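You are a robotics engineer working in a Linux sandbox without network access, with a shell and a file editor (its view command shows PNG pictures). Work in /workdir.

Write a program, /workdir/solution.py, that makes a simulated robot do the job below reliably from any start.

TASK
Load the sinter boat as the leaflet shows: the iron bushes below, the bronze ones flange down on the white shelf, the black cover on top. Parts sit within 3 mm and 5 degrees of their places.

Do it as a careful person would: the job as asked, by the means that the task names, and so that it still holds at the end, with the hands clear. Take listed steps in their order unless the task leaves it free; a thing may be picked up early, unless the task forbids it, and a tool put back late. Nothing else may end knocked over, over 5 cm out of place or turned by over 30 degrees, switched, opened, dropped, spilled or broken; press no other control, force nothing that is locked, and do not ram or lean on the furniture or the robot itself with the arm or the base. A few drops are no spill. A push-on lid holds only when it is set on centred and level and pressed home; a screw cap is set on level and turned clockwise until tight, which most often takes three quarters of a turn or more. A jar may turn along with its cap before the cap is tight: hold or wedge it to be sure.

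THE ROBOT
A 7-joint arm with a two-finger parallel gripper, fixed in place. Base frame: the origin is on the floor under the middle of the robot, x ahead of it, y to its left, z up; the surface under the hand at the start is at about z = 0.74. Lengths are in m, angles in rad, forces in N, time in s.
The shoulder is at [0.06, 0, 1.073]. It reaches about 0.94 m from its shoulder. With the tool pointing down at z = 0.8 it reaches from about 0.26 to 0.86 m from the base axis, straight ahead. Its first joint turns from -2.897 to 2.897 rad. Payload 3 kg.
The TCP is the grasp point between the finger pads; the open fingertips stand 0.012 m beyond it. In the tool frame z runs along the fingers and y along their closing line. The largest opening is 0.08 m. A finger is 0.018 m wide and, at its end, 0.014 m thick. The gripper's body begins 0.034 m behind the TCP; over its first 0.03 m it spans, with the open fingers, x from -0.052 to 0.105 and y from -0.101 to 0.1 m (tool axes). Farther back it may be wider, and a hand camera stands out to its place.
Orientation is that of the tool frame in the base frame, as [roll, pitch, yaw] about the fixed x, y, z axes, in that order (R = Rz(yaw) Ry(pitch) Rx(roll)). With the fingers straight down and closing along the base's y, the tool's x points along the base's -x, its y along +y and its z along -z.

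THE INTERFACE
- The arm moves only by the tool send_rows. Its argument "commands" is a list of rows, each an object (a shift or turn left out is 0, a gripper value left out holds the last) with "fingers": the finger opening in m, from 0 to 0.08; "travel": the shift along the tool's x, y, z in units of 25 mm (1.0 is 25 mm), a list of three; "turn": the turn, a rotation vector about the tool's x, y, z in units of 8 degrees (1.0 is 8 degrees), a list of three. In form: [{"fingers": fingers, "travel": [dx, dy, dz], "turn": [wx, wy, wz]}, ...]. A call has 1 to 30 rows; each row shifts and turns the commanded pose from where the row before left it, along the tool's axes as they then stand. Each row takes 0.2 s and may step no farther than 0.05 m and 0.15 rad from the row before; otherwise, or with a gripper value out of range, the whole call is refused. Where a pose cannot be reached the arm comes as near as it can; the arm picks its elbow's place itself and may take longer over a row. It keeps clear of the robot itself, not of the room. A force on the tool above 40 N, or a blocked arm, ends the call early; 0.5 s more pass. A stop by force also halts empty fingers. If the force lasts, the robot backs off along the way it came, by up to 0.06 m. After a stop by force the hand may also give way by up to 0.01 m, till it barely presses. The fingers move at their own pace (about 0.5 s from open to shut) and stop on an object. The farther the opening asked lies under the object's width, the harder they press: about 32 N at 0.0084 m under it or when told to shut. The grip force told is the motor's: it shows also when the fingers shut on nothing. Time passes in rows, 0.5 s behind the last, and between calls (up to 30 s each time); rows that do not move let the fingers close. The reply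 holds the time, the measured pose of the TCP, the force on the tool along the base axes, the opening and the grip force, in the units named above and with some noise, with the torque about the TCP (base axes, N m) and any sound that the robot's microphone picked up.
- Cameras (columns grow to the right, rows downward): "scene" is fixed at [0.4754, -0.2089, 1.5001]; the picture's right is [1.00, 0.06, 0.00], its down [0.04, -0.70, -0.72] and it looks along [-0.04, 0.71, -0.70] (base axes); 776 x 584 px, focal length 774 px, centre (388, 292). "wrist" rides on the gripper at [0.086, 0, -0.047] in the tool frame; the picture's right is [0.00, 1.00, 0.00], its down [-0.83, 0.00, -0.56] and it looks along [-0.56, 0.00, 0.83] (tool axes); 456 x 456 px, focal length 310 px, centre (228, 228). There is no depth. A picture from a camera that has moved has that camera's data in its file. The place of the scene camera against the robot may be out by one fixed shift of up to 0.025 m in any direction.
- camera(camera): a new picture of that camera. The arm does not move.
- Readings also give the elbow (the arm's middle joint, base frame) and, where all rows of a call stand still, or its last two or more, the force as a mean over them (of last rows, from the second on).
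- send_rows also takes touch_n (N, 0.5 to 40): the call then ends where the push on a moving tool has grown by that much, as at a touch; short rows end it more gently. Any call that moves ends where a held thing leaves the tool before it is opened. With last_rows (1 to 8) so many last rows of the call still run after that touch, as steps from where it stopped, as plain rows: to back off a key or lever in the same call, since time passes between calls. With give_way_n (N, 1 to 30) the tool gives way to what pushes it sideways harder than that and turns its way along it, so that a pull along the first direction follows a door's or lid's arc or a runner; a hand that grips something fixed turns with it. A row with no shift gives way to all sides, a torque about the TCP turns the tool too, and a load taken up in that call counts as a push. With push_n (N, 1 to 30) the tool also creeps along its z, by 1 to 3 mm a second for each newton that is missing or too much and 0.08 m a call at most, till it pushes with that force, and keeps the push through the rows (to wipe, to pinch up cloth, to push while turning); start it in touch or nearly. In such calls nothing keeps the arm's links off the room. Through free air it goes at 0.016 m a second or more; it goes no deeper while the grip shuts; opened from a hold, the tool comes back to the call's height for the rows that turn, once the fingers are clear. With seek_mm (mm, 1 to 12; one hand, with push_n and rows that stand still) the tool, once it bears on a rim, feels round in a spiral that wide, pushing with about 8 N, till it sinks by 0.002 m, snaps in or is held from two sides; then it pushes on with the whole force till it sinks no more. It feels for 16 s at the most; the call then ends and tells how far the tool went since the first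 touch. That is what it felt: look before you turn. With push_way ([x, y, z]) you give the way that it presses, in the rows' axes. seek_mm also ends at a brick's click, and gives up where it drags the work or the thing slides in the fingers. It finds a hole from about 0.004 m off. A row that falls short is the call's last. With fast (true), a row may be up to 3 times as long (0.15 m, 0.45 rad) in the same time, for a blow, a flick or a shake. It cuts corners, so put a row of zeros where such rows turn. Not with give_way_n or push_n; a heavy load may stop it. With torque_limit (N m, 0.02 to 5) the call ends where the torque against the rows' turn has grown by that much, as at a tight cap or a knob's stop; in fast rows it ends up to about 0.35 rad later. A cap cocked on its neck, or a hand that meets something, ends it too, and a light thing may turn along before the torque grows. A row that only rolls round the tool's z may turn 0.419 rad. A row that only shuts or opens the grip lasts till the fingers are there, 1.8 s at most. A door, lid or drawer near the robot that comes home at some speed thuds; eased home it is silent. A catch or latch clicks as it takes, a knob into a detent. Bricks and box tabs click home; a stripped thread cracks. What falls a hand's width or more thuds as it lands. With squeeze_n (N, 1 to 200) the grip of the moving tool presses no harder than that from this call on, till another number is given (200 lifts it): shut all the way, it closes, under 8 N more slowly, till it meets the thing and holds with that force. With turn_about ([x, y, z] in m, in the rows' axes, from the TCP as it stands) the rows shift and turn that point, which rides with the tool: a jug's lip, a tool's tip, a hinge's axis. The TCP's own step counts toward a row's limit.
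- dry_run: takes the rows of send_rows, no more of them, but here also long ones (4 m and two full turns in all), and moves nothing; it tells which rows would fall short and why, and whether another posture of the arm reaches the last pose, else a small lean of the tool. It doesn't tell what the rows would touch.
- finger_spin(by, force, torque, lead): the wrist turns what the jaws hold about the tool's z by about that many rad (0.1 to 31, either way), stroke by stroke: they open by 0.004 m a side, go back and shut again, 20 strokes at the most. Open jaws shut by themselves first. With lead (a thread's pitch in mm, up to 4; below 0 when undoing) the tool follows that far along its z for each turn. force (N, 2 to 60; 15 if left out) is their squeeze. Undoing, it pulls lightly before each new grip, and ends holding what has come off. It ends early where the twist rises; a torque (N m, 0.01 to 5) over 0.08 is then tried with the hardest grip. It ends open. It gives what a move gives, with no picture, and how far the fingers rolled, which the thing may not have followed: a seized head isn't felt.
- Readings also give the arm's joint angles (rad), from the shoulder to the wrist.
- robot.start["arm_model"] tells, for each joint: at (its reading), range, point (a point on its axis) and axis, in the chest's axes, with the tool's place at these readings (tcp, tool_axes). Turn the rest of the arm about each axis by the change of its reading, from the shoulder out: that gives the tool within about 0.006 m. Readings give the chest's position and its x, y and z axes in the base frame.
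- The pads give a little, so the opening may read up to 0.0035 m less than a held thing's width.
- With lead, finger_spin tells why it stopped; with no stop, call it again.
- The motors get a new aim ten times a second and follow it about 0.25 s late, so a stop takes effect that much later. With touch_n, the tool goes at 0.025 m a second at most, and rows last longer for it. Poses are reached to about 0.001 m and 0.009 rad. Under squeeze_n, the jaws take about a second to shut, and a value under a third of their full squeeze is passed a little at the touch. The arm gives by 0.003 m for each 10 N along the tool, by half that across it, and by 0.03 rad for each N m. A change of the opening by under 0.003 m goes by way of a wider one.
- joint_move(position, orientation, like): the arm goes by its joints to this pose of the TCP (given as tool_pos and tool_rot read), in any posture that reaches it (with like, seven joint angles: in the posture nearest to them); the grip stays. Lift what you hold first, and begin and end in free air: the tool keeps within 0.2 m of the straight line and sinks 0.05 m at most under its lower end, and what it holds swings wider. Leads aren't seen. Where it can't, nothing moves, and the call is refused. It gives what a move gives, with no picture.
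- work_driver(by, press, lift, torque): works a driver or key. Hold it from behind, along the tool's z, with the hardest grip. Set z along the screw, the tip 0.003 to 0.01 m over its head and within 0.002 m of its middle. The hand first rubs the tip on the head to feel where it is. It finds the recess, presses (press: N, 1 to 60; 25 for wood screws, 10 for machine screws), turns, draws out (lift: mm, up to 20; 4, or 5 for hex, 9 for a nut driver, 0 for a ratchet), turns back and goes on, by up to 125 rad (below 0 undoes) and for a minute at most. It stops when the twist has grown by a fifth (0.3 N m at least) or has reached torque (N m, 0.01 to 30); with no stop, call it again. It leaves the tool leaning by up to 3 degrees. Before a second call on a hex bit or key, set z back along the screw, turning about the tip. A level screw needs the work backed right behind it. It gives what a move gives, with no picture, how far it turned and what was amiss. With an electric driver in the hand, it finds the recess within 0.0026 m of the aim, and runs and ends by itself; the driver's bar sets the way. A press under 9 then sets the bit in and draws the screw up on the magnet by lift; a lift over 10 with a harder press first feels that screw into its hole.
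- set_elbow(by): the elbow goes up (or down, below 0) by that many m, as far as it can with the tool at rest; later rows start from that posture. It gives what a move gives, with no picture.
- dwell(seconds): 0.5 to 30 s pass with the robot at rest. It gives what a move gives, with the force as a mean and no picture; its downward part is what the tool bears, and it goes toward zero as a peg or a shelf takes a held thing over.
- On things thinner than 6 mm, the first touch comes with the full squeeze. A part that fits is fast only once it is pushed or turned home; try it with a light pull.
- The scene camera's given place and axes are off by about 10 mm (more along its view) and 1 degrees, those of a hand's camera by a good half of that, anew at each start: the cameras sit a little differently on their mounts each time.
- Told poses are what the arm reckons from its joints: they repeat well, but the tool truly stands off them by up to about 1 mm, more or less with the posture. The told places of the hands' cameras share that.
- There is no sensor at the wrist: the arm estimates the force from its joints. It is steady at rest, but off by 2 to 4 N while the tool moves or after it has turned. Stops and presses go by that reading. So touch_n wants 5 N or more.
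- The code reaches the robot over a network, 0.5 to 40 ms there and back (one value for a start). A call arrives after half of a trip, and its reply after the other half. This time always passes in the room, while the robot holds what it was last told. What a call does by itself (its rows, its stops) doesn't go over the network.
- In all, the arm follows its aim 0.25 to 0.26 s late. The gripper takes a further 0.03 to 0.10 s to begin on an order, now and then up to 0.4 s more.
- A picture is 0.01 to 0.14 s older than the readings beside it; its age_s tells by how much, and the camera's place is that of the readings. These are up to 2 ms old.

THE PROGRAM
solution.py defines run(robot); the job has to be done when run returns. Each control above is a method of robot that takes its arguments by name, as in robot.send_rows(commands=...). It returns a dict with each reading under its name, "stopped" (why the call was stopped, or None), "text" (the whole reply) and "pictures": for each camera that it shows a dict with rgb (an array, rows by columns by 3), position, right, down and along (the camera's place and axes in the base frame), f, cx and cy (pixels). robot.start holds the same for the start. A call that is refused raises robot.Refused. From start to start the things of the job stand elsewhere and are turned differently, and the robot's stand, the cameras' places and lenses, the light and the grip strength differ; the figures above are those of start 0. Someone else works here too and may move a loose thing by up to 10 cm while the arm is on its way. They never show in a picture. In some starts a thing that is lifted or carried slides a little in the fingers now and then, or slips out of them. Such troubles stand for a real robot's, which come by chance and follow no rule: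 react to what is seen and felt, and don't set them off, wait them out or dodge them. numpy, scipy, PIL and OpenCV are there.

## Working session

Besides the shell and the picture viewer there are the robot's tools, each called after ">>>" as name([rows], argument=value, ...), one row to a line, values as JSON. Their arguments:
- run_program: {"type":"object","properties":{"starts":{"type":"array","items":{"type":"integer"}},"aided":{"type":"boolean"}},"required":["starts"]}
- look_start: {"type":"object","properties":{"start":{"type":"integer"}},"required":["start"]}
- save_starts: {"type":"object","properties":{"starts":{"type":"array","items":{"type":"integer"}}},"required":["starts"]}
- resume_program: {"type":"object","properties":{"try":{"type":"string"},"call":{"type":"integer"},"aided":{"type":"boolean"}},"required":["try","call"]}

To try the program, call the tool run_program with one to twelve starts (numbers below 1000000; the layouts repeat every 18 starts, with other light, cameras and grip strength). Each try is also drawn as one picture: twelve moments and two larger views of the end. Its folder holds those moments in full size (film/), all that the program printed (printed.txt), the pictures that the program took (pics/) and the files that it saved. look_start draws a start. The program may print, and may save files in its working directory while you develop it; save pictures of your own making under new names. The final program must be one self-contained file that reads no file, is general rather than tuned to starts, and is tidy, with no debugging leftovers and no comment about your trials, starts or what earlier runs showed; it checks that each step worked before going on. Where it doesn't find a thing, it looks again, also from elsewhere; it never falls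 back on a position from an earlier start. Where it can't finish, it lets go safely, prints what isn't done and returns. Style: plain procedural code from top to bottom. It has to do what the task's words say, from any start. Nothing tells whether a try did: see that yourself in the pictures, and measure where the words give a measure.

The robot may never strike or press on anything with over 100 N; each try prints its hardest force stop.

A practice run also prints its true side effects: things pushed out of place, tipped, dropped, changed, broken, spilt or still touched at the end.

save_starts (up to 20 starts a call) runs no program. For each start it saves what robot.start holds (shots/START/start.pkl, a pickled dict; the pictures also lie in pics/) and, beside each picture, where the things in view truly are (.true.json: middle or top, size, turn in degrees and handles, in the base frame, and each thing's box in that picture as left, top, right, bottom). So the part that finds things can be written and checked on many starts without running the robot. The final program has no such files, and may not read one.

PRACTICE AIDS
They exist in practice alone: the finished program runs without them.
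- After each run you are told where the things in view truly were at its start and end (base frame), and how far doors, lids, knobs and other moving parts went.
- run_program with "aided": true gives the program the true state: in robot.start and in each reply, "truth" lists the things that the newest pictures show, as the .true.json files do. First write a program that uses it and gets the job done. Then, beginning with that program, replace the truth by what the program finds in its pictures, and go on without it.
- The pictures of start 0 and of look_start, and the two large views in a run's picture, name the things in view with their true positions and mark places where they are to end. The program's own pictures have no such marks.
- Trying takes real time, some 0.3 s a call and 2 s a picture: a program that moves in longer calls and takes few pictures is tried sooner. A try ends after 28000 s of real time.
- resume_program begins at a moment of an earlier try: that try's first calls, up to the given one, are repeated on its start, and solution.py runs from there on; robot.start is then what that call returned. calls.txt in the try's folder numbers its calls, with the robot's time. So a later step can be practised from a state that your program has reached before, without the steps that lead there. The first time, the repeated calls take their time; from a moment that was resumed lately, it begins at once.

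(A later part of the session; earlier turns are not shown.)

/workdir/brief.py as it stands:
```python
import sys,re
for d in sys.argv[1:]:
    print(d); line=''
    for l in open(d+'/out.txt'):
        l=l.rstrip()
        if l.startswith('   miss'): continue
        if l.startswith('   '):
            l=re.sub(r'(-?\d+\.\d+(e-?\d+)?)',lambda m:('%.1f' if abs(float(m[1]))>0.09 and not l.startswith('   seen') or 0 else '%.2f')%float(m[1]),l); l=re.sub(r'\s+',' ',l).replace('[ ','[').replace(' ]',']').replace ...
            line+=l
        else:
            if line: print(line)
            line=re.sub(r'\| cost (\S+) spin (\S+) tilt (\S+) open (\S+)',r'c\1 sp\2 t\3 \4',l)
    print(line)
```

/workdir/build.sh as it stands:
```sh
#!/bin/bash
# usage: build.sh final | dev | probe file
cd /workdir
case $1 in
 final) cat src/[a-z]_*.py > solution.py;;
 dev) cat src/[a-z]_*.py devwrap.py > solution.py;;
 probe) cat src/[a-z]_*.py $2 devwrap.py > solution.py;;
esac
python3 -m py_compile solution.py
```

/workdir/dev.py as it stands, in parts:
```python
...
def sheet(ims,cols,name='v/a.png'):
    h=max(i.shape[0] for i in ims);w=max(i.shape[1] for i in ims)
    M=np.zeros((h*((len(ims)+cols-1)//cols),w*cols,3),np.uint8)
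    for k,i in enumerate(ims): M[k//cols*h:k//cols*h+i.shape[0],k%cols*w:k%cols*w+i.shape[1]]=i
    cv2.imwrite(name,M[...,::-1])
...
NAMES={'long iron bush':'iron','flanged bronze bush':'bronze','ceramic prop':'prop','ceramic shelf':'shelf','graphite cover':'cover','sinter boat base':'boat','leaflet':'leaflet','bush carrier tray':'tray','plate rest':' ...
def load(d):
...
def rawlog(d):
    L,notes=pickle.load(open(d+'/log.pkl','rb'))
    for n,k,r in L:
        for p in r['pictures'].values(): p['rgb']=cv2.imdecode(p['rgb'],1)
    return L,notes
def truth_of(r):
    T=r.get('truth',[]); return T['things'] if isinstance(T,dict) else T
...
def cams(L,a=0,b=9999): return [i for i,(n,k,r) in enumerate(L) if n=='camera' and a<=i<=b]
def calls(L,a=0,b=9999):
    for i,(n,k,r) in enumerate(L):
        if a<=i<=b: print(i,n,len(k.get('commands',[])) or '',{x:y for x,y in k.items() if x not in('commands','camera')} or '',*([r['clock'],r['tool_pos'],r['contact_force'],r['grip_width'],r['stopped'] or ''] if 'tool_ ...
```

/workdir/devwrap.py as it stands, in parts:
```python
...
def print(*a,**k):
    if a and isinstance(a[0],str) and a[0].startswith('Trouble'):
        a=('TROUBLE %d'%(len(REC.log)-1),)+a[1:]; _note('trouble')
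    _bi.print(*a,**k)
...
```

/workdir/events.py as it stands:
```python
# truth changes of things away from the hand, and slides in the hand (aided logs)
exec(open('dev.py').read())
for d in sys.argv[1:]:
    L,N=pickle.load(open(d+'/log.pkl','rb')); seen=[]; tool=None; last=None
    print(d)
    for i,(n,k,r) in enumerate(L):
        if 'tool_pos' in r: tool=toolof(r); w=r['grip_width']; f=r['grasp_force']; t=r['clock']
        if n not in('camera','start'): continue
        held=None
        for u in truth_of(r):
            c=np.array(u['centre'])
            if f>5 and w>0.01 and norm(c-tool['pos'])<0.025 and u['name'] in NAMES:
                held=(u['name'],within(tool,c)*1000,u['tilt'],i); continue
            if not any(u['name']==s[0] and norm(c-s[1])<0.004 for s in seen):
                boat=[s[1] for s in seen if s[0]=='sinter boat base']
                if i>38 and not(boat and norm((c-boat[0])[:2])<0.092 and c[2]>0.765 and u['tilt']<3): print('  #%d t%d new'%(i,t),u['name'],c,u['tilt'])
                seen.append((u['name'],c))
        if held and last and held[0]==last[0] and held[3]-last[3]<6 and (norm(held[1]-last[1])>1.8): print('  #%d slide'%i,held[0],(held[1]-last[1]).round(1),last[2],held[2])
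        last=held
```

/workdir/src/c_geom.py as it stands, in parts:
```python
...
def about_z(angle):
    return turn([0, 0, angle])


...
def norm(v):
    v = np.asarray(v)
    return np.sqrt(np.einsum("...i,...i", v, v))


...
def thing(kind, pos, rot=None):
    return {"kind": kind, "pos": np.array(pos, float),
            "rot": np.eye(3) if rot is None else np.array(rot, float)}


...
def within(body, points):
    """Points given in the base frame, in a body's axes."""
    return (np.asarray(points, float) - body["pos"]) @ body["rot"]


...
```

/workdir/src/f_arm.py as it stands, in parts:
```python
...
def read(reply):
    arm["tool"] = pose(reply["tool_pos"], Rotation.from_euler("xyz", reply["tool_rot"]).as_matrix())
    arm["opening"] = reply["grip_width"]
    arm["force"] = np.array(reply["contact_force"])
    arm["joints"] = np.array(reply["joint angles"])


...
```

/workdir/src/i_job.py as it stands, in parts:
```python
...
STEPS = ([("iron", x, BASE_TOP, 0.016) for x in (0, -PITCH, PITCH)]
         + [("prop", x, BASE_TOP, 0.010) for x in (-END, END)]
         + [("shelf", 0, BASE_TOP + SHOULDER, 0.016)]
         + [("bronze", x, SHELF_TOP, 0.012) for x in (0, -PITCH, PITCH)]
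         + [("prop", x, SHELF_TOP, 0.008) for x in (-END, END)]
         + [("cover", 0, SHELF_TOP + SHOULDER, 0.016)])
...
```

```bash
cd /workdir && cat runs/018_start15/out.txt | cut -c1-250 && python3 - <<'E'
exec(open('dev.py').read())
L,N=rawlog('runs/018_start15')
calls(L,44)
sheet([L[i][2]['pictures']['wrist']['rgb'][100:,60:400] for i in cams(L,46)[-6:]],3)
E
```

```text
   closer #42 bronze [0.8, 0.25, 0.749] 0.58>0.83
#42 t97 found le0.79 sh0.76 co0.87 tr0.90 re0.83 pr0.75 pr0.76 pr0.73 pr0.68 br0.78 br0.75 br0.83 ir0.65 ir0.66 ir0.63 mount [-0.7 -0.2 -1.7]
{'cost': np.float64(9.70780612287529), 'tool': {'pos': array([ 0.888, -0.286,  0.781]), 'rot': array([[-0.065, -0.846,  0.529],
       [-0.998,  0.055, -0.035],
       [-0.   , -0.53 , -0.848]])}, 'opening': 0.08, 'width': np.float64(0.022), 'grip': {'kind': 'prop', 'pos': array([ 0.   , -0.   ,  0.039]), 'rot': array([[-1.,  0.,  0.],
       [-0.,  1.,  0.],
       [-0.,  0., -1.]])}, 'direct': False, 'aside': array([0., 0., 0.])}
hover [ 0.887 -0.286  0.836] 0.08 [ 1.5 -0.9 -1.4] [-0.3   1.23 -0.07  0.89  0.4   0.51 -2.12] [([0.907, -0.288, 0.77], 0)]
0.001184889139963865
down [ 0.887 -0.287  0.781] 0.08 [1.3 1.4 0.1] [-0.32  1.39 -0.05  0.73  0.38  0.5  -2.1 ] [([0.907, -0.288, 0.77], 0)]
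#56 t168 prop (0.907 -0.287 0.740) lean 0 s0.75 | cost 9.7 spin 1.8 tilt 0 open 80/20.8 DETOUR
took [ 0.887 -0.286  0.78 ] 0.0208 [-0.6 -0.3 -0.3] [-0.32  1.39 -0.05  0.73  0.38  0.5  -2.11] [([0.892, -0.292, 0.772], 33)]
up [ 0.887 -0.286  0.8  ] 0.0208 [-0.9  0.8 -0.7] [-0.31  1.32 -0.05  0.82  0.38  0.49 -2.11] [([0.892, -0.292, 0.79], 32)]
set [ 0.481 -0.256  0.838] 0.0307 [-0.5 -0.1 -1. ] [ 0.22  0.37 -0.71  2.4   0.5   0.51 -0.36] [([0.478, -0.254, 0.77], 0)]
clock 182 real 139 cpu 68 calls 66
44 send_rows 7  127.7 [0.8397, -0.2833, 0.9329] [2.9, -0.7, -1.4] 0.08 
45 camera  
46 send_rows 30  134.4 [0.8519, -0.2849, 0.938] [0.4, -0.4, 0.0] 0.08 
47 send_rows 2  135.3 [0.8518, -0.285, 0.9378] [1.1, 0.1, 0.0] 0.08 
48 camera  
49 send_rows 24  150.5 [0.8869, -0.2868, 0.8354] [0.4, -1.5, -2.8] 0.08 
50 camera  
51 send_rows 10  162.8 [0.8872, -0.2863, 0.8358] [1.5, -0.9, -1.4] 0.08 
52 camera  
53 send_rows 14 {'touch_n': 7.0} 166.2 [0.887, -0.2868, 0.7812] [1.3, 1.4, 0.1] 0.08 
54 camera  
55 send_rows 1 {'touch_n': 7.0} 167.0 [0.887, -0.2866, 0.7812] [0.0, 0.0, 0.4] 0.08 
56 send_rows 2  168.3 [0.8871, -0.2864, 0.7805] [-0.6, -0.3, -0.3] 0.0208 
57 camera  
58 send_rows 2  169.3 [0.8866, -0.2862, 0.8004] [-0.9, 0.8, -0.7] 0.0208 
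59 camera  
60 send_rows 30  176.0 [0.4811, -0.2561, 0.8392] [-2.5, 0.8, 1.1] 0.0208 
61 send_rows 2  177.0 [0.481, -0.2558, 0.8096] [-1.8, 0.0, 2.9] 0.0208 
62 send_rows 11 {'touch_n': 6} 179.3 [0.4815, -0.256, 0.7836] [0.1, -0.4, -1.2] 0.0208 stopped in row 9: the force on the tool changed by as much as was asked; the commanded pose now lies on the row's line, as far along as the tool got
63 send_rows 2  180.4 [0.4815, -0.256, 0.7836] [-0.3, -0.5, -1.6] 0.0307 
64 send_rows 3  181.6 [0.4811, -0.256, 0.8383] [-0.5, -0.1, -1.0] 0.0307 
65 camera  
```

View /workdir/v/a.png

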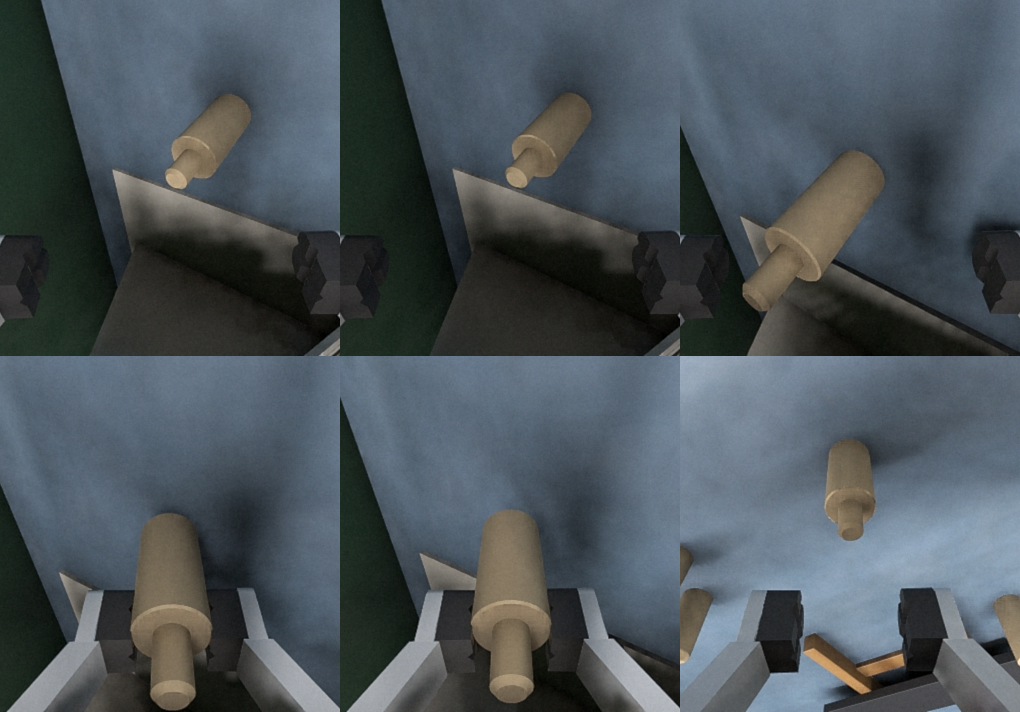

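```bash
cd /workdir && ./build.sh dev
```

```text
(no output)
```

>>> run_program(starts=[123,108,109,114,115,116,120,121,122], aided=true)

```text
start 123: the program ran to its end; ended at 658 s after 280 calls; force stops 1, the hardest at 40 N; side effects: none; picture: runs/019_start123/film.png
truly, at the start (base frame, m): long iron bush middle [0.373, 0.15, 0.754], turned -5.0 degrees; flanged bronze bush middle [0.572, 0.233, 0.757], turned 147.0 degrees; long iron bush middle [0.566, 0.412, 0.754], turned 139.0 degrees; flanged bronze bush middle [0.8, 0.249, 0.751], turned 9.0 degrees; long iron bush middle [0.691, 0.221, 0.76], turned 109.0 degrees; flanged bronze bush middle [0.719, -0.032, 0.751], turned 31.0 degrees; ceramic prop middle [0.481, -0.393, 0.77], turned -90.0 degrees; ceramic prop middle [0.656, -0.218, 0.77], turned 169.0 degrees; ceramic prop middle [0.52, -0.415, 0.77], turned -177.0 degrees; ceramic prop middle [0.907, -0.288, 0.77], turned 50.0 degrees; ceramic shelf middle [0.49, -0.007, 0.75], turned -92.0 degrees; graphite cover middle [0.728, -0.318, 0.758], turned -89.0 degrees; bush carrier tray middle [0.631, 0.239, 0.743], turned -2.0 degrees
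truly, at the end (base frame, m): long iron bush middle [0.601, -0.035, 0.774], turned -31.0 degrees; flanged bronze bush middle [0.602, -0.037, 0.823], turned 123.0 degrees; long iron bush middle [0.601, 0.011, 0.774], turned 90.0 degrees; flanged bronze bush middle [0.602, 0.01, 0.823], turned -26.0 degrees; ceramic prop middle [0.601, -0.123, 0.79], turned -2.0 degrees; ceramic prop middle [0.601, 0.053, 0.79], turned -171.0 degrees; ceramic prop middle [0.602, 0.053, 0.842], turned -135.0 degrees; ceramic prop middle [0.602, -0.124, 0.842], turned -37.0 degrees; ceramic shelf middle [0.602, -0.036, 0.814], turned -90.0 degrees; graphite cover middle [0.602, -0.036, 0.86], turned -90.0 degrees; bush carrier tray middle [0.631, 0.239, 0.743], turned -2.0 degrees
TROUBLE 77 the iron is not where it was
Done: all twelve parts were seen at their places.
clock 658 real 694 cpu 181 calls 281

start 108: the program ran to its end; ended at 460 s after 238 calls; force stops 0; side effects: none; picture: runs/019_start108/film.png
truly, at the start (base frame, m): long iron bush middle [0.301, 0.507, 0.754], turned 37.0 degrees; flanged bronze bush middle [0.245, 0.765, 0.757], turned -21.0 degrees; long iron bush middle [0.136, 0.719, 0.754], turned -171.0 degrees; flanged bronze bush middle [0.32, 0.807, 0.757], turned -138.0 degrees; long iron bush middle [0.043, 0.746, 0.754], turned -136.0 degrees; flanged bronze bush middle [0.229, 0.832, 0.757], turned 62.0 degrees; ceramic prop middle [0.439, 0.681, 0.77], turned 99.0 degrees; ceramic prop middle [0.638, 0.206, 0.77], turned -131.0 degrees; ceramic prop middle [0.777, 0.225, 0.77], turned -113.0 degrees; ceramic prop middle [0.365, 0.456, 0.77], turned 94.0 degrees; ceramic shelf middle [0.569, 0.616, 0.75], turned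 -19.0 degrees; graphite cover middle [0.687, 0.376, 0.758], turned -48.0 degrees
truly, at the end (base frame, m): long iron bush middle [0.481, 0.509, 0.774], turned 18.0 degrees; flanged bronze bush middle [0.451, 0.541, 0.823], turned -53.0 degrees; long iron bush middle [0.416, 0.574, 0.774], turned 150.0 degrees; flanged bronze bush middle [0.419, 0.574, 0.823], turned -75.0 degrees; long iron bush middle [0.45, 0.541, 0.774], turned 178.0 degrees; flanged bronze bush middle [0.483, 0.508, 0.823], turned 119.0 degrees; ceramic prop middle [0.387, 0.604, 0.79], turned 84.0 degrees; ceramic prop middle [0.388, 0.603, 0.842], turned -105.0 degrees; ceramic prop middle [0.512, 0.479, 0.842], turned -85.0 degrees; ceramic prop middle [0.512, 0.479, 0.79], turned 83.0 degrees; ceramic shelf middle [0.451, 0.541, 0.814], turned -45.0 degrees; graphite cover middle [0.451, 0.541, 0.86], turned -45.0 degrees
Done: all twelve parts were seen at their places.
clock 460 real 485 cpu 77 calls 239

start 109: the program ran to its end; ended at 533 s after 263 calls; force stops 0; side effects: none; picture: runs/019_start109/film.png
truly, at the start (base frame, m): long iron bush middle [0.739, 0.222, 0.76], turned -149.0 degrees; flanged bronze bush middle [0.785, 0.353, 0.754], turned 26.0 degrees; long iron bush middle [0.844, 0.401, 0.754], turned -24.0 degrees; flanged bronze bush middle [0.766, 0.048, 0.751], turned -87.0 degrees; long iron bush middle [0.45, 0.239, 0.754], turned 33.0 degrees; flanged bronze bush middle [0.65, 0.202, 0.757], turned 51.0 degrees; ceramic prop middle [0.493, 0.114, 0.77], turned -160.0 degrees; ceramic prop middle [0.518, 0.068, 0.77], turned -145.0 degrees; ceramic prop middle [0.491, -0.097, 0.77], turned 144.0 degrees; ceramic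 prop middle [0.557, -0.262, 0.77], turned -154.0 degrees; ceramic shelf middle [0.694, -0.389, 0.76], turned 91.0 degrees; graphite cover middle [0.758, -0.276, 0.758], turned -81.0 degrees; sinter boat base middle [0.65, 0.015, 0.76], turned -90.0 degrees
truly, at the end (base frame, m): long iron bush middle [0.651, 0.061, 0.774], turned -166.0 degrees; flanged bronze bush middle [0.651, -0.031, 0.823], turned -69.0 degrees; long iron bush middle [0.651, -0.031, 0.774], turned -137.0 degrees; flanged bronze bush middle [0.651, 0.061, 0.823], turned -152.0 degrees; long iron bush middle [0.65, 0.016, 0.774], turned 1.0 degrees; flanged bronze bush middle [0.651, 0.015, 0.823], turned 2.0 degrees; ceramic prop middle [0.65, -0.073, 0.842], turned -175.0 degrees; ceramic prop middle [0.651, 0.103, 0.79], turned -145.0 degrees; ceramic prop middle [0.651, 0.103, 0.842], turned 157.0 degrees; ceramic prop middle [0.65, -0.073, 0.79], turned -126.0 degrees; ceramic shelf middle [0.651, 0.015, 0.814], turned 90.0 degrees; graphite cover middle [0.651, 0.016, 0.86], turned -90.0 degrees; sinter boat base middle [0.65, 0.015, 0.76], turned -90.0 degrees
TROUBLE 100 a move stopped: stopped in row 8: the held thing left the tool; the commanded pose is now the measured one
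Done: all twelve parts were seen at their places.
clock 533 real 530 cpu 98 calls 264

start 114: the program ran to its end; ended at 435 s after 233 calls; force stops 0; side effects: none; picture: runs/019_start114/film.png
truly, at the start (base frame, m): long iron bush middle [0.734, 0.072, 0.754], turned -61.0 degrees; flanged bronze bush middle [0.731, -0.01, 0.751], turned 107.0 degrees; long iron bush middle [0.5, 0.034, 0.754], turned -80.0 degrees; flanged bronze bush middle [0.771, -0.081, 0.751], turned -143.0 degrees; long iron bush middle [0.532, 0.382, 0.76], turned -92.0 degrees; flanged bronze bush middle [0.603, 0.232, 0.757], turned 73.0 degrees; ceramic prop middle [0.496, 0.084, 0.77], turned -116.0 degrees; ceramic prop middle [0.677, 0.064, 0.77], turned 146.0 degrees; ceramic prop middle [0.471, -0.075, 0.77], turned -60.0 degrees; ceramic prop middle [0.792, -0.197, 0.77], turned -106.0 degrees; ceramic shelf middle [0.631, -0.307, 0.764], turned -117.0 degrees; graphite cover middle [0.711, -0.347, 0.758], turned -117.0 degrees; sinter boat base middle [0.6, -0.035, 0.76], turned -90.0 degrees; plate rest middle [0.671, -0.327, 0.747], turned -117.0 degrees
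truly, at the end (base frame, m): long iron bush middle [0.601, 0.012, 0.774], turned -112.0 degrees; flanged bronze bush middle [0.602, 0.01, 0.823], turned 48.0 degrees; long iron bush middle [0.601, -0.08, 0.774], turned -130.0 degrees; flanged bronze bush middle [0.602, -0.082, 0.823], turned -62.0 degrees; long iron bush middle [0.601, -0.035, 0.774], turned -131.0 degrees; flanged bronze bush middle [0.602, -0.036, 0.823], turned 49.0 degrees; ceramic prop middle [0.601, -0.123, 0.79], turned -126.0 degrees; ceramic prop middle [0.601, -0.123, 0.842], turned 65.0 degrees; ceramic prop middle [0.601, 0.053, 0.79], turned -50.0 degrees; ceramic prop middle [0.601, 0.053, 0.842], turned -15.0 degrees; ceramic shelf middle [0.602, -0.035, 0.814], turned -90.0 degrees; graphite cover middle [0.602, -0.035, 0.86], turned -90.0 degrees; sinter boat base middle [0.6, -0.035, 0.76], turned -90.0 degrees; plate rest middle [0.672, -0.327, 0.747], turned -117.0 degrees
Done: all twelve parts were seen at their places.
clock 435 real 454 cpu 73 calls 234

start 115: the program ran to its end; ended at 590 s after 276 calls; force stops 0; side effects: none; picture: runs/019_start115/film.png
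truly, at the start (base frame, m): long iron bush middle [0.75, 0.032, 0.752], turned 84.0 degrees; flanged bronze bush middle [0.765, 0.3, 0.751], turned -82.0 degrees; long iron bush middle [0.451, 0.098, 0.754], turned -179.0 degrees; flanged bronze bush middle [0.831, 0.1, 0.751], turned -174.0 degrees; long iron bush middle [0.742, -0.02, 0.754], turned -120.0 degrees; flanged bronze bush middle [0.612, 0.267, 0.757], turned 81.0 degrees; ceramic prop middle [0.712, -0.083, 0.77], turned -130.0 degrees; ceramic prop middle [0.419, -0.253, 0.77], turned -14.0 degrees; ceramic prop middle [0.679, -0.587, 0.77], turned -131.0 degrees; ceramic prop middle [0.727, -0.196, 0.77], turned 126.0 degrees; ceramic shelf middle [0.543, -0.436, 0.76], turned 156.0 degrees; graphite cover middle [0.714, -0.411, 0.758], turned -105.0 degrees; bush carrier tray middle [0.645, 0.148, 0.743], turned -4.0 degrees; sinter boat base middle [0.6, -0.135, 0.76], turned -90.0 degrees
truly, at the end (base frame, m): long iron bush middle [0.6, -0.181, 0.774], turned 15.0 degrees; flanged bronze bush middle [0.6, -0.089, 0.823], turned -105.0 degrees; long iron bush middle [0.6, -0.088, 0.774], turned 167.0 degrees; flanged bronze bush middle [0.6, -0.181, 0.823], turned -62.0 degrees; long iron bush middle [0.6, -0.134, 0.774], turned -74.0 degrees; flanged bronze bush middle [0.6, -0.135, 0.823], turned 55.0 degrees; ceramic prop middle [0.6, -0.047, 0.79], turned -123.0 degrees; ceramic prop middle [0.599, -0.047, 0.842], turned 21.0 degrees; ceramic prop middle [0.6, -0.223, 0.842], turned 92.0 degrees; ceramic prop middle [0.6, -0.222, 0.79], turned 143.0 degrees; ceramic shelf middle [0.6, -0.135, 0.814], turned -90.0 degrees; graphite cover middle [0.6, -0.136, 0.86], turned -90.0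 degrees; bush carrier tray middle [0.645, 0.148, 0.743], turned -4.0 degrees; sinter boat base middle [0.6, -0.135, 0.76], turned -90.0 degrees
TROUBLE 226 the peg is not to be seen
Done: all twelve parts were seen at their places.
clock 590 real 623 cpu 128 calls 277

start 116: the program ran to its end; ended at 594 s after 289 calls; force stops 0; side effects: none; picture: runs/019_start116/film.png
truly, at the start (base frame, m): long iron bush middle [0.597, 0.102, 0.754], turned -31.0 degrees; flanged bronze bush middle [0.467, 0.043, 0.751], turned -78.0 degrees; long iron bush middle [0.618, 0.34, 0.76], turned 91.0 degrees; flanged bronze bush middle [0.795, 0.116, 0.751], turned -33.0 degrees; long iron bush middle [0.79, -0.034, 0.754], turned -40.0 degrees; flanged bronze bush middle [0.713, 0.273, 0.755], turned 64.0 degrees; ceramic prop middle [0.744, 0.102, 0.77], turned -13.0 degrees; ceramic prop middle [0.791, -0.468, 0.77], turned 101.0 degrees; ceramic prop middle [0.652, -0.411, 0.77], turned 44.0 degrees; ceramic prop middle [0.436, -0.359, 0.77], turned 9.0 degrees; ceramic shelf middle [0.721, -0.33, 0.764], turned -92.0 degrees; graphite cover middle [0.811, -0.332, 0.758], turned -92.0 degrees; sinter boat base middle [0.65, -0.035, 0.76], turned -90.0 degrees; plate rest middle [0.766, -0.331, 0.747], turned -92.0 degrees
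truly, at the end (base frame, m): long iron bush middle [0.65, -0.08, 0.774], turned 90.0 degrees; flanged bronze bush middle [0.651, -0.036, 0.823], turned -84.0 degrees; long iron bush middle [0.65, 0.01, 0.774], turned 60.0 degrees; flanged bronze bush middle [0.65, -0.082, 0.823], turned 33.0 degrees; long iron bush middle [0.651, -0.035, 0.774], turned 9.0 degrees; flanged bronze bush middle [0.651, 0.01, 0.823], turned -18.0 degrees; ceramic prop middle [0.65, 0.053, 0.79], turned -7.0 degrees; ceramic prop middle [0.651, -0.123, 0.842], turned -31.0 degrees; ceramic prop middle [0.651, -0.123, 0.79], turned 94.0 degrees; ceramic prop middle [0.651, 0.053, 0.842], turned 54.0 degrees; ceramic shelf middle [0.651, -0.035, 0.814], turned -90.0 degrees; graphite cover middle [0.651, -0.035, 0.86], turned -90.0 degrees; sinter boat base middle [0.65, -0.035, 0.76], turned -90.0 degrees; plate rest middle [0.762, -0.331, 0.747], turned -92.0 degrees
TROUBLE 103 a move stopped: stopped in row 7: the held thing left the tool; the commanded pose is now the measured one
TROUBLE 236 the peg is not to be seen
Done: all twelve parts were seen at their places.
clock 594 real 580 cpu 109 calls 290

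start 120: the program ran to its end; ended at 476 s after 249 calls; force stops 0; side effects: none; picture: runs/019_start120/film.png
truly, at the start (base frame, m): long iron bush middle [0.787, 0.091, 0.754], turned -10.0 degrees; flanged bronze bush middle [0.752, -0.095, 0.751], turned -93.0 degrees; long iron bush middle [0.837, 0.002, 0.754], turned 40.0 degrees; flanged bronze bush middle [0.725, 0.356, 0.757], turned 160.0 degrees; long iron bush middle [0.835, 0.213, 0.754], turned -134.0 degrees; flanged bronze bush middle [0.46, 0.259, 0.751], turned -144.0 degrees; ceramic prop middle [0.534, -0.082, 0.77], turned -107.0 degrees; ceramic prop middle [0.833, -0.221, 0.77], turned -17.0 degrees; ceramic prop middle [0.503, -0.288, 0.77], turned 108.0 degrees; ceramic prop middle [0.583, -0.363, 0.77], turned -172.0 degrees; ceramic shelf middle [0.674, -0.295, 0.764], turned -90.0 degrees; graphite cover middle [0.764, -0.296, 0.758], turned -90.0 degrees; bush carrier tray middle [0.685, 0.245, 0.743], turned 0.0 degrees
truly, at the end (base frame, m): long iron bush middle [0.651, -0.035, 0.774], turned 43.0 degrees; flanged bronze bush middle [0.652, 0.009, 0.823], turned -162.0 degrees; flanged bronze bush middle [0.651, -0.083, 0.823], turned 132.0 degrees; long iron bush middle [0.651, 0.01, 0.774], turned 136.0 degrees; flanged bronze bush middle [0.652, -0.037, 0.823], turned 66.0 degrees; ceramic prop middle [0.651, 0.052, 0.79], turned -97.0 degrees; ceramic prop middle [0.651, -0.124, 0.842], turned 59.0 degrees; ceramic prop middle [0.651, 0.052, 0.842], turned 141.0 degrees; ceramic prop middle [0.651, -0.123, 0.79], turned -152.0 degrees; ceramic shelf middle [0.651, -0.036, 0.814], turned -90.0 degrees; graphite cover middle [0.652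, -0.036, 0.86], turned -90.0 degrees; bush carrier tray middle [0.685, 0.245, 0.743], turned 0.0 degrees
TROUBLE 144 a move stopped: stopped in row 15: the held thing left the tool; the commanded pose is now the measured one
Done: all twelve parts were seen at their places.
clock 476 real 477 cpu 74 calls 250

start 121: the program ran to its end; ended at 456 s after 237 calls; force stops 0; side effects: none; picture: runs/019_start121/film.png
truly, at the start (base frame, m): long iron bush middle [0.82, -0.042, 0.754], turned -137.0 degrees; flanged bronze bush middle [0.675, 0.335, 0.757], turned 86.0 degrees; long iron bush middle [0.473, 0.117, 0.754], turned -158.0 degrees; flanged bronze bush middle [0.85, 0.406, 0.751], turned 46.0 degrees; long iron bush middle [0.8, 0.077, 0.754], turned -131.0 degrees; flanged bronze bush middle [0.503, 0.176, 0.751], turned -106.0 degrees; ceramic prop middle [0.528, 0.017, 0.77], turned 112.0 degrees; ceramic prop middle [0.55, -0.197, 0.77], turned -5.0 degrees; ceramic prop middle [0.605, -0.212, 0.77], turned -62.0 degrees; ceramic prop middle [0.478, 0.011, 0.77], turned 142.0 degrees; ceramic shelf middle [0.561, -0.38, 0.75], turned 123.0 degrees; graphite cover middle [0.797, -0.216, 0.758], turned -90.0 degrees; bush carrier tray middle [0.699, 0.312, 0.743], turned -3.0 degrees; sinter boat base middle [0.65, 0.015, 0.76], turned -90.0 degrees
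truly, at the end (base frame, m): long iron bush middle [0.65, -0.03, 0.774], turned -45.0 degrees; flanged bronze bush middle [0.652, 0.062, 0.823], turned 58.0 degrees; long iron bush middle [0.651, 0.016, 0.774], turned -173.0 degrees; flanged bronze bush middle [0.651, -0.028, 0.823], turned -71.0 degrees; long iron bush middle [0.65, 0.062, 0.774], turned -62.0 degrees; flanged bronze bush middle [0.652, 0.017, 0.823], turned -128.0 degrees; ceramic prop middle [0.651, 0.104, 0.79], turned 155.0 degrees; ceramic prop middle [0.651, 0.104, 0.842], turned 17.0 degrees; ceramic prop middle [0.65, -0.072, 0.79], turned -11.0 degrees; ceramic prop middle [0.651, -0.071, 0.842], turned 141.0 degrees; ceramic shelf middle [0.651, 0.017, 0.814], turned 90.0 degrees; graphite cover middle [0.651, 0.016, 0.86], turned -90.0 degrees; bush carrier tray middle [0.699, 0.312, 0.743], turned -3.0 degrees; sinter boat base middle [0.65, 0.016, 0.76], turned -90.0 degrees
Done: all twelve parts were seen at their places.
clock 456 real 465 cpu 77 calls 238

start 122: the program ran to its end; ended at 469 s after 247 calls; force stops 0; side effects: none; picture: runs/019_start122/film.png
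truly, at the start (base frame, m): long iron bush middle [0.461, 0.433, 0.754], turned 171.0 degrees; flanged bronze bush middle [0.463, 0.127, 0.751], turned -1.0 degrees; long iron bush middle [0.804, 0.396, 0.76], turned 113.0 degrees; flanged bronze bush middle [0.781, -0.015, 0.751], turned -24.0 degrees; long iron bush middle [0.716, 0.36, 0.76], turned -74.0 degrees; flanged bronze bush middle [0.833, 0.249, 0.751], turned 151.0 degrees; ceramic prop middle [0.495, -0.331, 0.77], turned 71.0 degrees; ceramic prop middle [0.532, 0.095, 0.77], turned 151.0 degrees; ceramic prop middle [0.806, -0.119, 0.77], turned 125.0 degrees; ceramic prop middle [0.537, -0.062, 0.77], turned 102.0 degrees; ceramic shelf middle [0.614, -0.268, 0.764], turned -70.0 degrees; graphite cover middle [0.698, -0.237, 0.758], turned -70.0 degrees; sinter boat base middle [0.65, 0.065, 0.76], turned -90.0 degrees
truly, at the end (base frame, m): long iron bush middle [0.651, 0.066, 0.774], turned 125.0 degrees; flanged bronze bush middle [0.652, 0.064, 0.823], turned -17.0 degrees; long iron bush middle [0.651, 0.02, 0.774], turned 11.0 degrees; flanged bronze bush middle [0.652, 0.11, 0.823], turned -68.0 degrees; long iron bush middle [0.651, 0.111, 0.774], turned -105.0 degrees; flanged bronze bush middle [0.652, 0.018, 0.823], turned -135.0 degrees; ceramic prop middle [0.652, 0.153, 0.842], turned 108.0 degrees; ceramic prop middle [0.651, 0.153, 0.79], turned 140.0 degrees; ceramic prop middle [0.652, -0.023, 0.842], turned 179.0 degrees; ceramic prop middle [0.651, -0.023, 0.79], turned 109.0 degrees; ceramic shelf middle [0.652, 0.064, 0.814], turned -90.0 degrees; graphite cover middle [0.652, 0.066, 0.86], turned -90.0 degrees; sinter boat base middle [0.651, 0.065, 0.76], turned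 -90.0 degrees
TROUBLE 61 a move stopped: stopped in row 9: the held thing left the tool; the commanded pose is now the measured one
Done: all twelve parts were seen at their places.
clock 469 real 479 cpu 77 calls 248
```

```bash
cd /workdir && python3 brief.py runs/019_start123 runs/019_start115 runs/019_start116 | cut -c1-230; grep -n -i "force" runs/019_start123/calls.txt | head
```

```text
runs/019_start123
 closer #42 bronze [0.8, 0.2, 0.7] 0.5>0.8
#42 t101 found le0.84 sh0.70 co0.81 tr0.85 re0.75 pr0.72 pr0.68 pr0.67 pr0.62 br0.74 br0.68 br0.78 ir0.67 ir0.62 ir0.62 mount [ 4.6  3.5 -2.3]
#49 t129 iron (0.373 0.150 0.740) lean 0 s0.69 c0.0 sp1.6 t0 39/23.6 seat [-0.1 -0.08 -0.3] calls 4 seen [0.10 -0.61 0] 0 0.67
#65 t155 iron (0.690 0.221 0.745) lean 0 s0.69 c0.0 sp1.6 t0 39/23.6 seat [0.3 0.3 -1.0] calls 3 seen [0.57 -0.29 0] 0 0.61
TROUBLE 77 the iron is not where it was
#92 t202 iron (0.504 0.345 0.740) lean 0 s0.65 c0.0 sp1.6 t0 39/23.2 seat [0.4 0.06 -0.2] calls 3 seen [0.61 0.24 0] 0 0.72
#107 t242 prop (0.656 -0.218 0.740) lean 0 s0.72 c0.0 sp1.6 t0 37/21.1 seat [0.7 0.6 0.2] calls 3 seen [0.98 -0.14 -0.] 0 0.77
#122 t284 prop (0.481 -0.393 0.740) lean 0 s0.74 c0.1 sp0.8 t0 37/21.1 seat [0.02 0.6 -0.08] calls 4 seen [0.42 0.40 0] 0 0.75
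#142 t349 shelf (0.490 -0.007 0.740) lean 0 s0.78 c7.5 sp1.7 t0 72/53.8 DETOUR
#157 t383 shelf (0.441 -0.226 0.740) lean 0 s0.75 c0.5 sp3.1 t0 69/53.4 grip [-0.8 0.01 -0.3] 0.1 seat [0.6 0.05 0.4] calls 3 seen [0.80 -0.92 0.08] 0.40 0.73
#174 t414 bronze (0.571 0.234 0.745) lean 0 s0.81 c0.1 sp1.6 t0 35/19.2 seat [0.2 0.07 -1.5] calls 3 seen [0.51 -0.24 -0] 0 0.73
#189 t440 bronze (0.719 -0.031 0.740) lean 0 s0.72 c0.2 sp2.6 t0 35/19.2 seat [0.5 0.3 -0.1] calls 3 seen [0.94 0.36 -0] 0 0.76
#204 t468 bronze (0.800 0.249 0.740) lean 0 s0.68 c0.6 sp-0.5 t0 35/18.8 seat [0.1 0.7 -0.1] calls 3 seen [0.35 0.04 -0] 0 0.70
#219 t506 prop (0.521 -0.415 0.740) lean 0 s0.80 c0.0 sp1.6 t0 37/21.1 seat [0.07 0.9 -0.2] calls 3 seen [0.39 0.54 -0] 0 0.76
#237 t578 prop (0.907 -0.288 0.740) lean 0 s0.74 c9.7 sp1.8 t0 80/21.1 DETOUR
#249 t607 prop (0.479 -0.262 0.740) lean 0 s0.78 c0.0 sp1.6 t0 37/21.1 seat [0.2 -0.01 -0.5] calls 3 seen [0.23 -0.16 -0] 0 0.69
#268 t636 cover (0.728 -0.318 0.754) lean 0 s0.80 c0.4 sp2.0 t0 69/53.6 seat [0.4 -0.1 -0.2] calls 3 seen [0.96 -0.52 -0.35] 0.20 0.57
Done: all twelve parts were seen at their places.
clock 658 real 694 cpu 181 calls 281
runs/019_start115
#38 t68 found le0.87 sh0.80 co0.91 tr0.86 re0.84 pr0.82 pr0.81 pr0.80 pr0.75 br0.79 br0.65 br0.62 ir0.70 ir0.64 ir0.61 mount [-0.7 -2.  -2.5]
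#45 t114 iron (0.741 -0.020 0.740) lean 0 s0.68 c0.1 sp0.8 t0 39/22.9 seat [0.6 0.03 -0.01] calls 3 seen [0.11 0.43 -0] 0 0.78
#60 t140 iron (0.450 0.098 0.740) lean 0 s0.71 c0.0 sp1.6 t0 39/23.2 grip [-0. 0 0.4] 0 seat [0.7 0.3 -0.6] calls 3 seen [0.29 0.34 -0.] 0 0.76
#77 t172 iron (0.764 0.030 0.751) lean 89 s0.66 c3.3 sp-0.1 t64 39/22.9 seat [0.4 0.4 1.1] calls 3 seen [0.39 -0.97 -0] 0 0.69
#94 t209 prop (0.712 -0.083 0.740) lean 0 s0.80 c0.0 sp1.6 t0 37/20.9 seat [0.3 -0.06 -0.1] calls 3 seen [-0.10 0.06 -0] 0 0.80
#109 t233 prop (0.726 -0.196 0.740) lean 0 s0.78 c0.0 sp1.6 t0 37/21.2 seat [0.3 0.03 -0.2] calls 3 seen [-0.34 0.52 -0] 0 0.79
#130 t307 shelf (0.544 -0.433 0.750) lean 22 s0.80 c4.8 sp0.3 t0 70/53.9 DETOUR
#145 t339 shelf (0.465 -0.556 0.740) lean 0 s0.75 c0.5 sp0.0 t0 69/53.4 grip [0.1 -0.2 0.8] 0 seat [1.6 0.3 -0.5] calls 3 seen [0.72 0.63 -0.32] 0.50 0.79
#162 t370 bronze (0.611 0.267 0.746) lean 0 s0.83 c0.1 sp1.6 t0 35/19.1 seat [-0.1 0.03 -0.3] calls 3 seen [-0.44 -0.18 -0] 0 0.77
#177 t397 bronze (0.764 0.300 0.740) lean 0 s0.83 c0.1 sp1.6 t0 35/18.8 seat [-0.07 0.3 -0.4] calls 3 seen [-0.30 0.45 -0.] 0 0.83
#192 t425 bronze (0.830 0.100 0.740) lean 0 s0.77 c0.3 sp-0.5 t0 35/19.4 seat [-0.02 0.05 -0.3] calls 3 seen [-0.51 0.28 -0] 0 0.75
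#208 t453 prop (0.419 -0.253 0.740) lean 0 s0.82 c0.0 sp1.6 t0 37/21.2 seat [-0.1 0.2 0.09] calls 3 seen [-0.74 0.04 -0] 0 0.79
#224 t487 prop (0.678 -0.586 0.740) lean 0 s0.72 c1.1 sp3.1 t24 37/21.2
TROUBLE 226 the peg is not to be seen
#246 t540 prop (0.339 -0.374 0.740) lean 0 s0.80 c0.0 sp1.6 t0 37/21.2 seat [0.4 -0.6 0.3] calls 3 seen [-0.01 -0.41 -0] 0 0.74
#265 t569 cover (0.714 -0.411 0.753) lean 0 s0.87 c0.3 sp1.9 t0 69/53.6 grip [0.2 -0.2 0.6] 0 seat [0.6 -0.5 -0.7] calls 3 seen [0.14 -0.39 -0.54] 0.50 0.73
Done: all twelve parts were seen at their places.
clock 590 real 623 cpu 128 calls 277
runs/019_start116
 closer #42 bronze [0.7, 0.3, 0.8] 0.5>0.7 closer #46 iron [0.6, 0.1, 0.8] 0.5>0.5
#46 t129 found le0.84 sh0.66 co0.82 tr0.81 re0.63 pr0.76 pr0.69 pr0.67 pr0.66 br0.70 br0.62 br0.74 ir0.75 ir0.71 ir0.52 mount [-0.4 -2.2  0.8]
#53 t146 iron (0.790 -0.034 0.740) lean 0 s0.80 c0.0 sp0.8 t0 39/23.4 seat [0.8 -0.2 -0.1] calls 3 seen [0.31 -0.25 0] 0 0.75
#68 t172 iron (0.617 0.341 0.745) lean 0 s0.74 c0.0 sp1.6 t0 39/23.7 seat [0.3 0.2 -0.9] calls 3 seen [0.01 -1.11 0] 0 0.76
#86 t206 iron (0.597 0.116 0.751) lean 76 s0.52 c2.4 sp-1.6 t-40 39/23.4 grip [0.5 0 0.6] 0 seat [0.5 0.04 1.2] calls 3 seen [-0.10 -0.65 0] 0 0.67
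#102 t240 prop (0.745 0.102 0.740) lean 0 s0.80 c0.0 sp1.6 t0 37/21.4 #103 send_rows 10 {} 242.4 [0.7, 0.08, 0.8] [1.7, -0.8, 0.5] 0 stopped in row 7: the held thing left the tool; the commanded pose is now the measured one
TROUBLE 103 a move stopped: stopped in row 7: the held thing left the tool; the commanded pose is now the measured one
#118 t276 prop (0.739 0.100 0.740) lean 0 s0.79 c0.0 sp1.6 t0 37/21.1 seat [0.03 -0.5 -0.2] calls 3 seen [-0.06 -0.21 0] 0 0.78
#133 t303 prop (0.653 -0.412 0.740) lean 0 s0.79 c0.0 sp1.3 t0 37/21.4 seat [0.7 0.08 0.1] calls 3 seen [0.29 -0.04 0] 0 0.78
#152 t332 shelf (0.721 -0.330 0.754) lean 0 s0.76 c0.4 sp2.0 t0 69/53.8 grip [-0.4 -0.2 -0.3] 0.1 seat [0.6 0.5 0.04] calls 3 seen [-0.11 -0.23 0.08] 0.20 0.75
#169 t360 bronze (0.467 0.043 0.740) lean 0 s0.77 c0.1 sp1.6 t0 35/19.2 seat [0.6 -0.08 -0.1] calls 3 seen [0.18 -0.38 -0] 0 0.70
#186 t388 bronze (0.710 0.273 0.745) lean 18 s0.77 c0.2 sp2.6 t0 35/18.9 seat [0.9 0.5 -0.2] calls 3 seen [0.35 0.07 -0] 0 0.73
#201 t414 bronze (0.796 0.116 0.740) lean 0 s0.71 c0.1 sp0.3 t0 35/19.5 seat [0.01 0.2 -0.2] calls 3 seen [-0.43 0.10 -0] 0 0.65
#216 t442 prop (0.437 -0.360 0.740) lean 0 s0.80 c0.0 sp1.6 t0 37/21.1 seat [0.7 0.09 -0.2] calls 3 seen [0.64 0.26 -0.] 0 0.77
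#234 t484 prop (0.791 -0.468 0.740) lean 0 s0.77 c1.7 sp2.9 t31 37/21.1
TROUBLE 236 the peg is not to be seen untwisted #249 [-0.2 -0.2 0.01 2.1 0 1.2 0.01]
#259 t542 prop (0.574 -0.281 0.740) lean 0 s0.80 c0.0 sp1.6 t0 37/21.1 seat [0.05 0.06 -0.1] calls 3 seen [-0.13 0.31 -0] 0 0.75
#278 t575 cover (0.811 -0.333 0.754) lean 0 s0.86 c2.0 sp2.0 t24 79/53.8 grip [-0.6 -0.1 0.6] 1.3 seat [0.6 0.5 -1.0] calls 3 seen [0.20 -0.04 -0.32] 0.60 0.75
Done: all twelve parts were seen at their places.
clock 594 real 580 cpu 109 calls 290
```

```bash
cd /workdir && python3 events.py runs/019_start* ; python3 - <<'E'
exec(open('dev.py').read())
L,N=pickle.load(open('runs/019_start123/log.pkl','rb'))
for i,(n,k,r) in enumerate(L):
    if r.get('stopped') and ('40' in r['stopped'] or norm(np.array(r['contact_force']))>12): print(i,r['text'][:600])
E
```

```text
runs/019_start108
  #40 t96 new bronze powder tin [0.389 1.11  0.785] 0
  #44 t122 new catch pan [-0.099  1.025  0.753] 0
  #44 t122 new sieve lid [-0.035  1.089  0.756] 0
  #44 t122 new thumb nut [0.011 1.156 0.749] 0
  #144 t287 new iron powder tin [0.308 1.177 0.785] 0
runs/019_start109
  #40 t97 new bronze powder tin [1.01  0.46  0.785] 0
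  #46 t136 new iron powder tin [1.    0.565 0.785] 0
  #104 t241 new ceramic prop [0.523 0.066 0.77 ] 0
  #146 t321 new oil can [ 0.898 -0.75   0.993] 0
runs/019_start114
runs/019_start115
  #86 t186 new long iron bush [ 0.6   -0.181  0.774] 180
  #136 t320 new ceramic shelf [ 0.465 -0.557  0.75 ] 0
  #157 t360 new catch pan [0.555 0.595 0.753] 0
  #157 t360 new thumb nut [0.725 0.61  0.749] 0
  #234 t511 new ceramic prop [ 0.339 -0.374  0.77 ] 0
runs/019_start116
  #107 t247 new ceramic prop [0.738 0.101 0.77 ] 0
  #244 t507 new ceramic prop [ 0.574 -0.28   0.77 ] 0
  #280 t579 new plate rest [ 0.762 -0.331  0.747] 0
runs/019_start120
  #148 t294 new flanged bronze bush [0.647 0.187 0.757] 0
  #184 t360 new iron powder tin [1.    0.515 0.785] 0
runs/019_start121
  #40 t96 new bronze powder tin [1.01  0.46  0.785] 0
  #40 t96 new iron powder tin [1.    0.565 0.785] 0
runs/019_start122
  #55 t130 new bronze powder tin [1.01  0.51  0.785] 0
  #55 t130 new iron powder tin [1.    0.615 0.785] 0
  #65 t148 new long iron bush [0.725 0.366 0.76 ] 0
runs/019_start123
  #40 t95 new iron powder tin [0.95  0.515 0.785] 0
  #75 t170 new thumb nut [0.725 0.71  0.749] 0
  #77 t173 new long iron bush [0.523 0.365 0.754] 0
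  #81 t179 new long iron bush [0.505 0.346 0.754] 0
  #148 t365 new ceramic shelf [ 0.441 -0.226  0.75 ] 0
  #244 t595 new ceramic prop [ 0.479 -0.262  0.77 ] 0
144 clock: 356.8
tool_pos: [0.5077, -0.2679, 0.754]
tool_rot: [3.14, 0.002, -0.543]
contact_force: [0.6, -2.9, -0.8]
torque: [0.41, 0.16, -0.12]
grip_width: 0.0538
grasp_force: 43.0
joint angles: [-0.279, 0.565, -0.215, 2.264, 0.342, 0.344, -3.381]
elbow: [0.2831, -0.082, 1.297]
joints allow a turn about the tool's z of: [5.934, -1.222]
chest position: [-0.0, -0.0, 1.0731]
chest axes: [[1.0, 0.0, 0.0], [0.0, 1.0, 0.0], [0.0, 0.0, 1.0]]
stops so far: 1, the hardest at 40 N
stopped in row 10: the force on the tool passed its limit at 40 N (the readings are from after the stop); the commanded pose is
```

```bash
cd /workdir && python3 - <<'E'
exec(open('dev.py').read())
L,N=rawlog('runs/019_start123'); calls(L,141,147)
ims=[L[cams(L,147)[0]][2]['pictures']['wrist']['rgb']]
for d,i in (('115',226),('116',236)):
    L,N=rawlog('runs/019_start'+d); ims.append(L[i][2]['pictures']['wrist']['rgb'])
sheet(ims,3)
E
```

```text
141 send_rows 14 {'touch_n': 7.0} 347.8 [0.4816, -0.0848, 0.7537] [-2.4, -0.8, 2.5] 0.072 
142 send_rows 2  349.5 [0.4816, -0.0849, 0.7539] [-2.6, -0.2, 2.3] 0.0538 
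143 send_rows 21  354.4 [0.5075, -0.268, 0.7841] [-1.8, 1.0, -1.4] 0.0538 
144 send_rows 11 {'touch_n': 6} 356.8 [0.5077, -0.2679, 0.754] [0.6, -2.9, -0.8] 0.0538 stopped in row 10: the force on the tool passed its limit at 40 N (the readings are from after the stop); the commanded pose is now the measured one
145 send_rows 2  358.0 [0.5077, -0.2678, 0.754] [0.3, -3.1, 0.2] 0.0636 
146 send_rows 3  359.1 [0.5078, -0.2673, 0.8089] [0.2, -1.5, 0.1] 0.0636 
147 send_rows 28  365.5 [0.6011, 0.1023, 0.8739] [-0.8, -0.9, -1.2] 0.0796 
```

View /workdir/v/a.png

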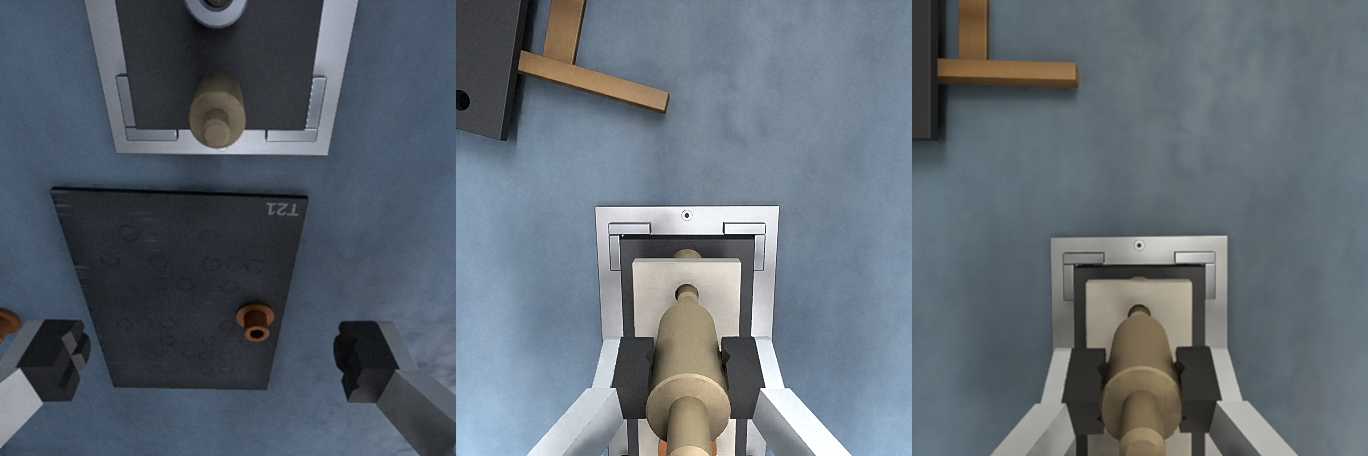

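```bash
cd /workdir && cat > t24.py <<'E'
# final offsets (mm) of the parts from their places on the boat, from aided logs
exec(open('dev.py').read())
import collections
S=collections.defaultdict(list)
for d in sys.argv[1:]:
    L,N=pickle.load(open(d+'/log.pkl','rb'))
    boat=None; fin={}
    for n,k,r in L:
        for t in truth_of(r):
            if t['name']=='sinter boat base': boat=t
    B=thing('boat',[*boat['centre'][:2],0.744],about_z(np.radians(boat['yaw'])))
    for n,k,r in L:
        if n!='camera': continue
        for t in truth_of(r):
            kind=NAMES.get(t['name']); c=within(B,t['centre'])
            for st in STEPS:
                h={'iron':.014,'prop':.03,'shelf':.01,'bronze':.011,'cover':.004}[st[0]]
                if st[0]==kind and norm(c-[st[1],0,st[2]+h])<0.006: fin[st]=(B['rot']@(c-[st[1],0,st[2]+h]))*1000
    for st,o in fin.items(): S[(st[0],round(st[2],3))].append(o)
for k,v in S.items():
    v=np.array(v); print(k,len(v),'mean',v.mean(0).round(2),'sd',v.std(0).round(2),'worst',np.sort(norm(v[:,:2]))[-4:].round(1))
E
python3 t24.py runs/019_start* runs/016_start* runs/015_start{2,3,11}
```

```text
('iron', 0.016) 57 mean [0.35 0.19 0.  ] sd [0.55 0.56 0.  ] worst [1.4 1.4 1.4 1.4]
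('prop', 0.016) 38 mean [0.45 0.11 0.  ] sd [0.53 0.36 0.  ] worst [1.  1.  1.  1.4]
('shelf', 0.06) 19 mean [ 1.11 -0.05 -0.  ] sd [0.72 0.69 0.  ] worst [2.  2.  2.2 2.2]
('bronze', 0.068) 57 mean [ 1.21 -0.44 -0.  ] sd [0.81 0.95 0.  ] worst [2.2 2.6 2.8 2.8]
('prop', 0.068) 37 mean [ 0.89 -0.11 -0.  ] sd [0.61 0.44 0.  ] worst [1.4 2.  2.  2. ]
('cover', 0.112) 18 mean [ 1.39  0.06 -0.  ] sd [0.68 0.78 0.  ] worst [2.2 2.2 2.2 2.2]
```

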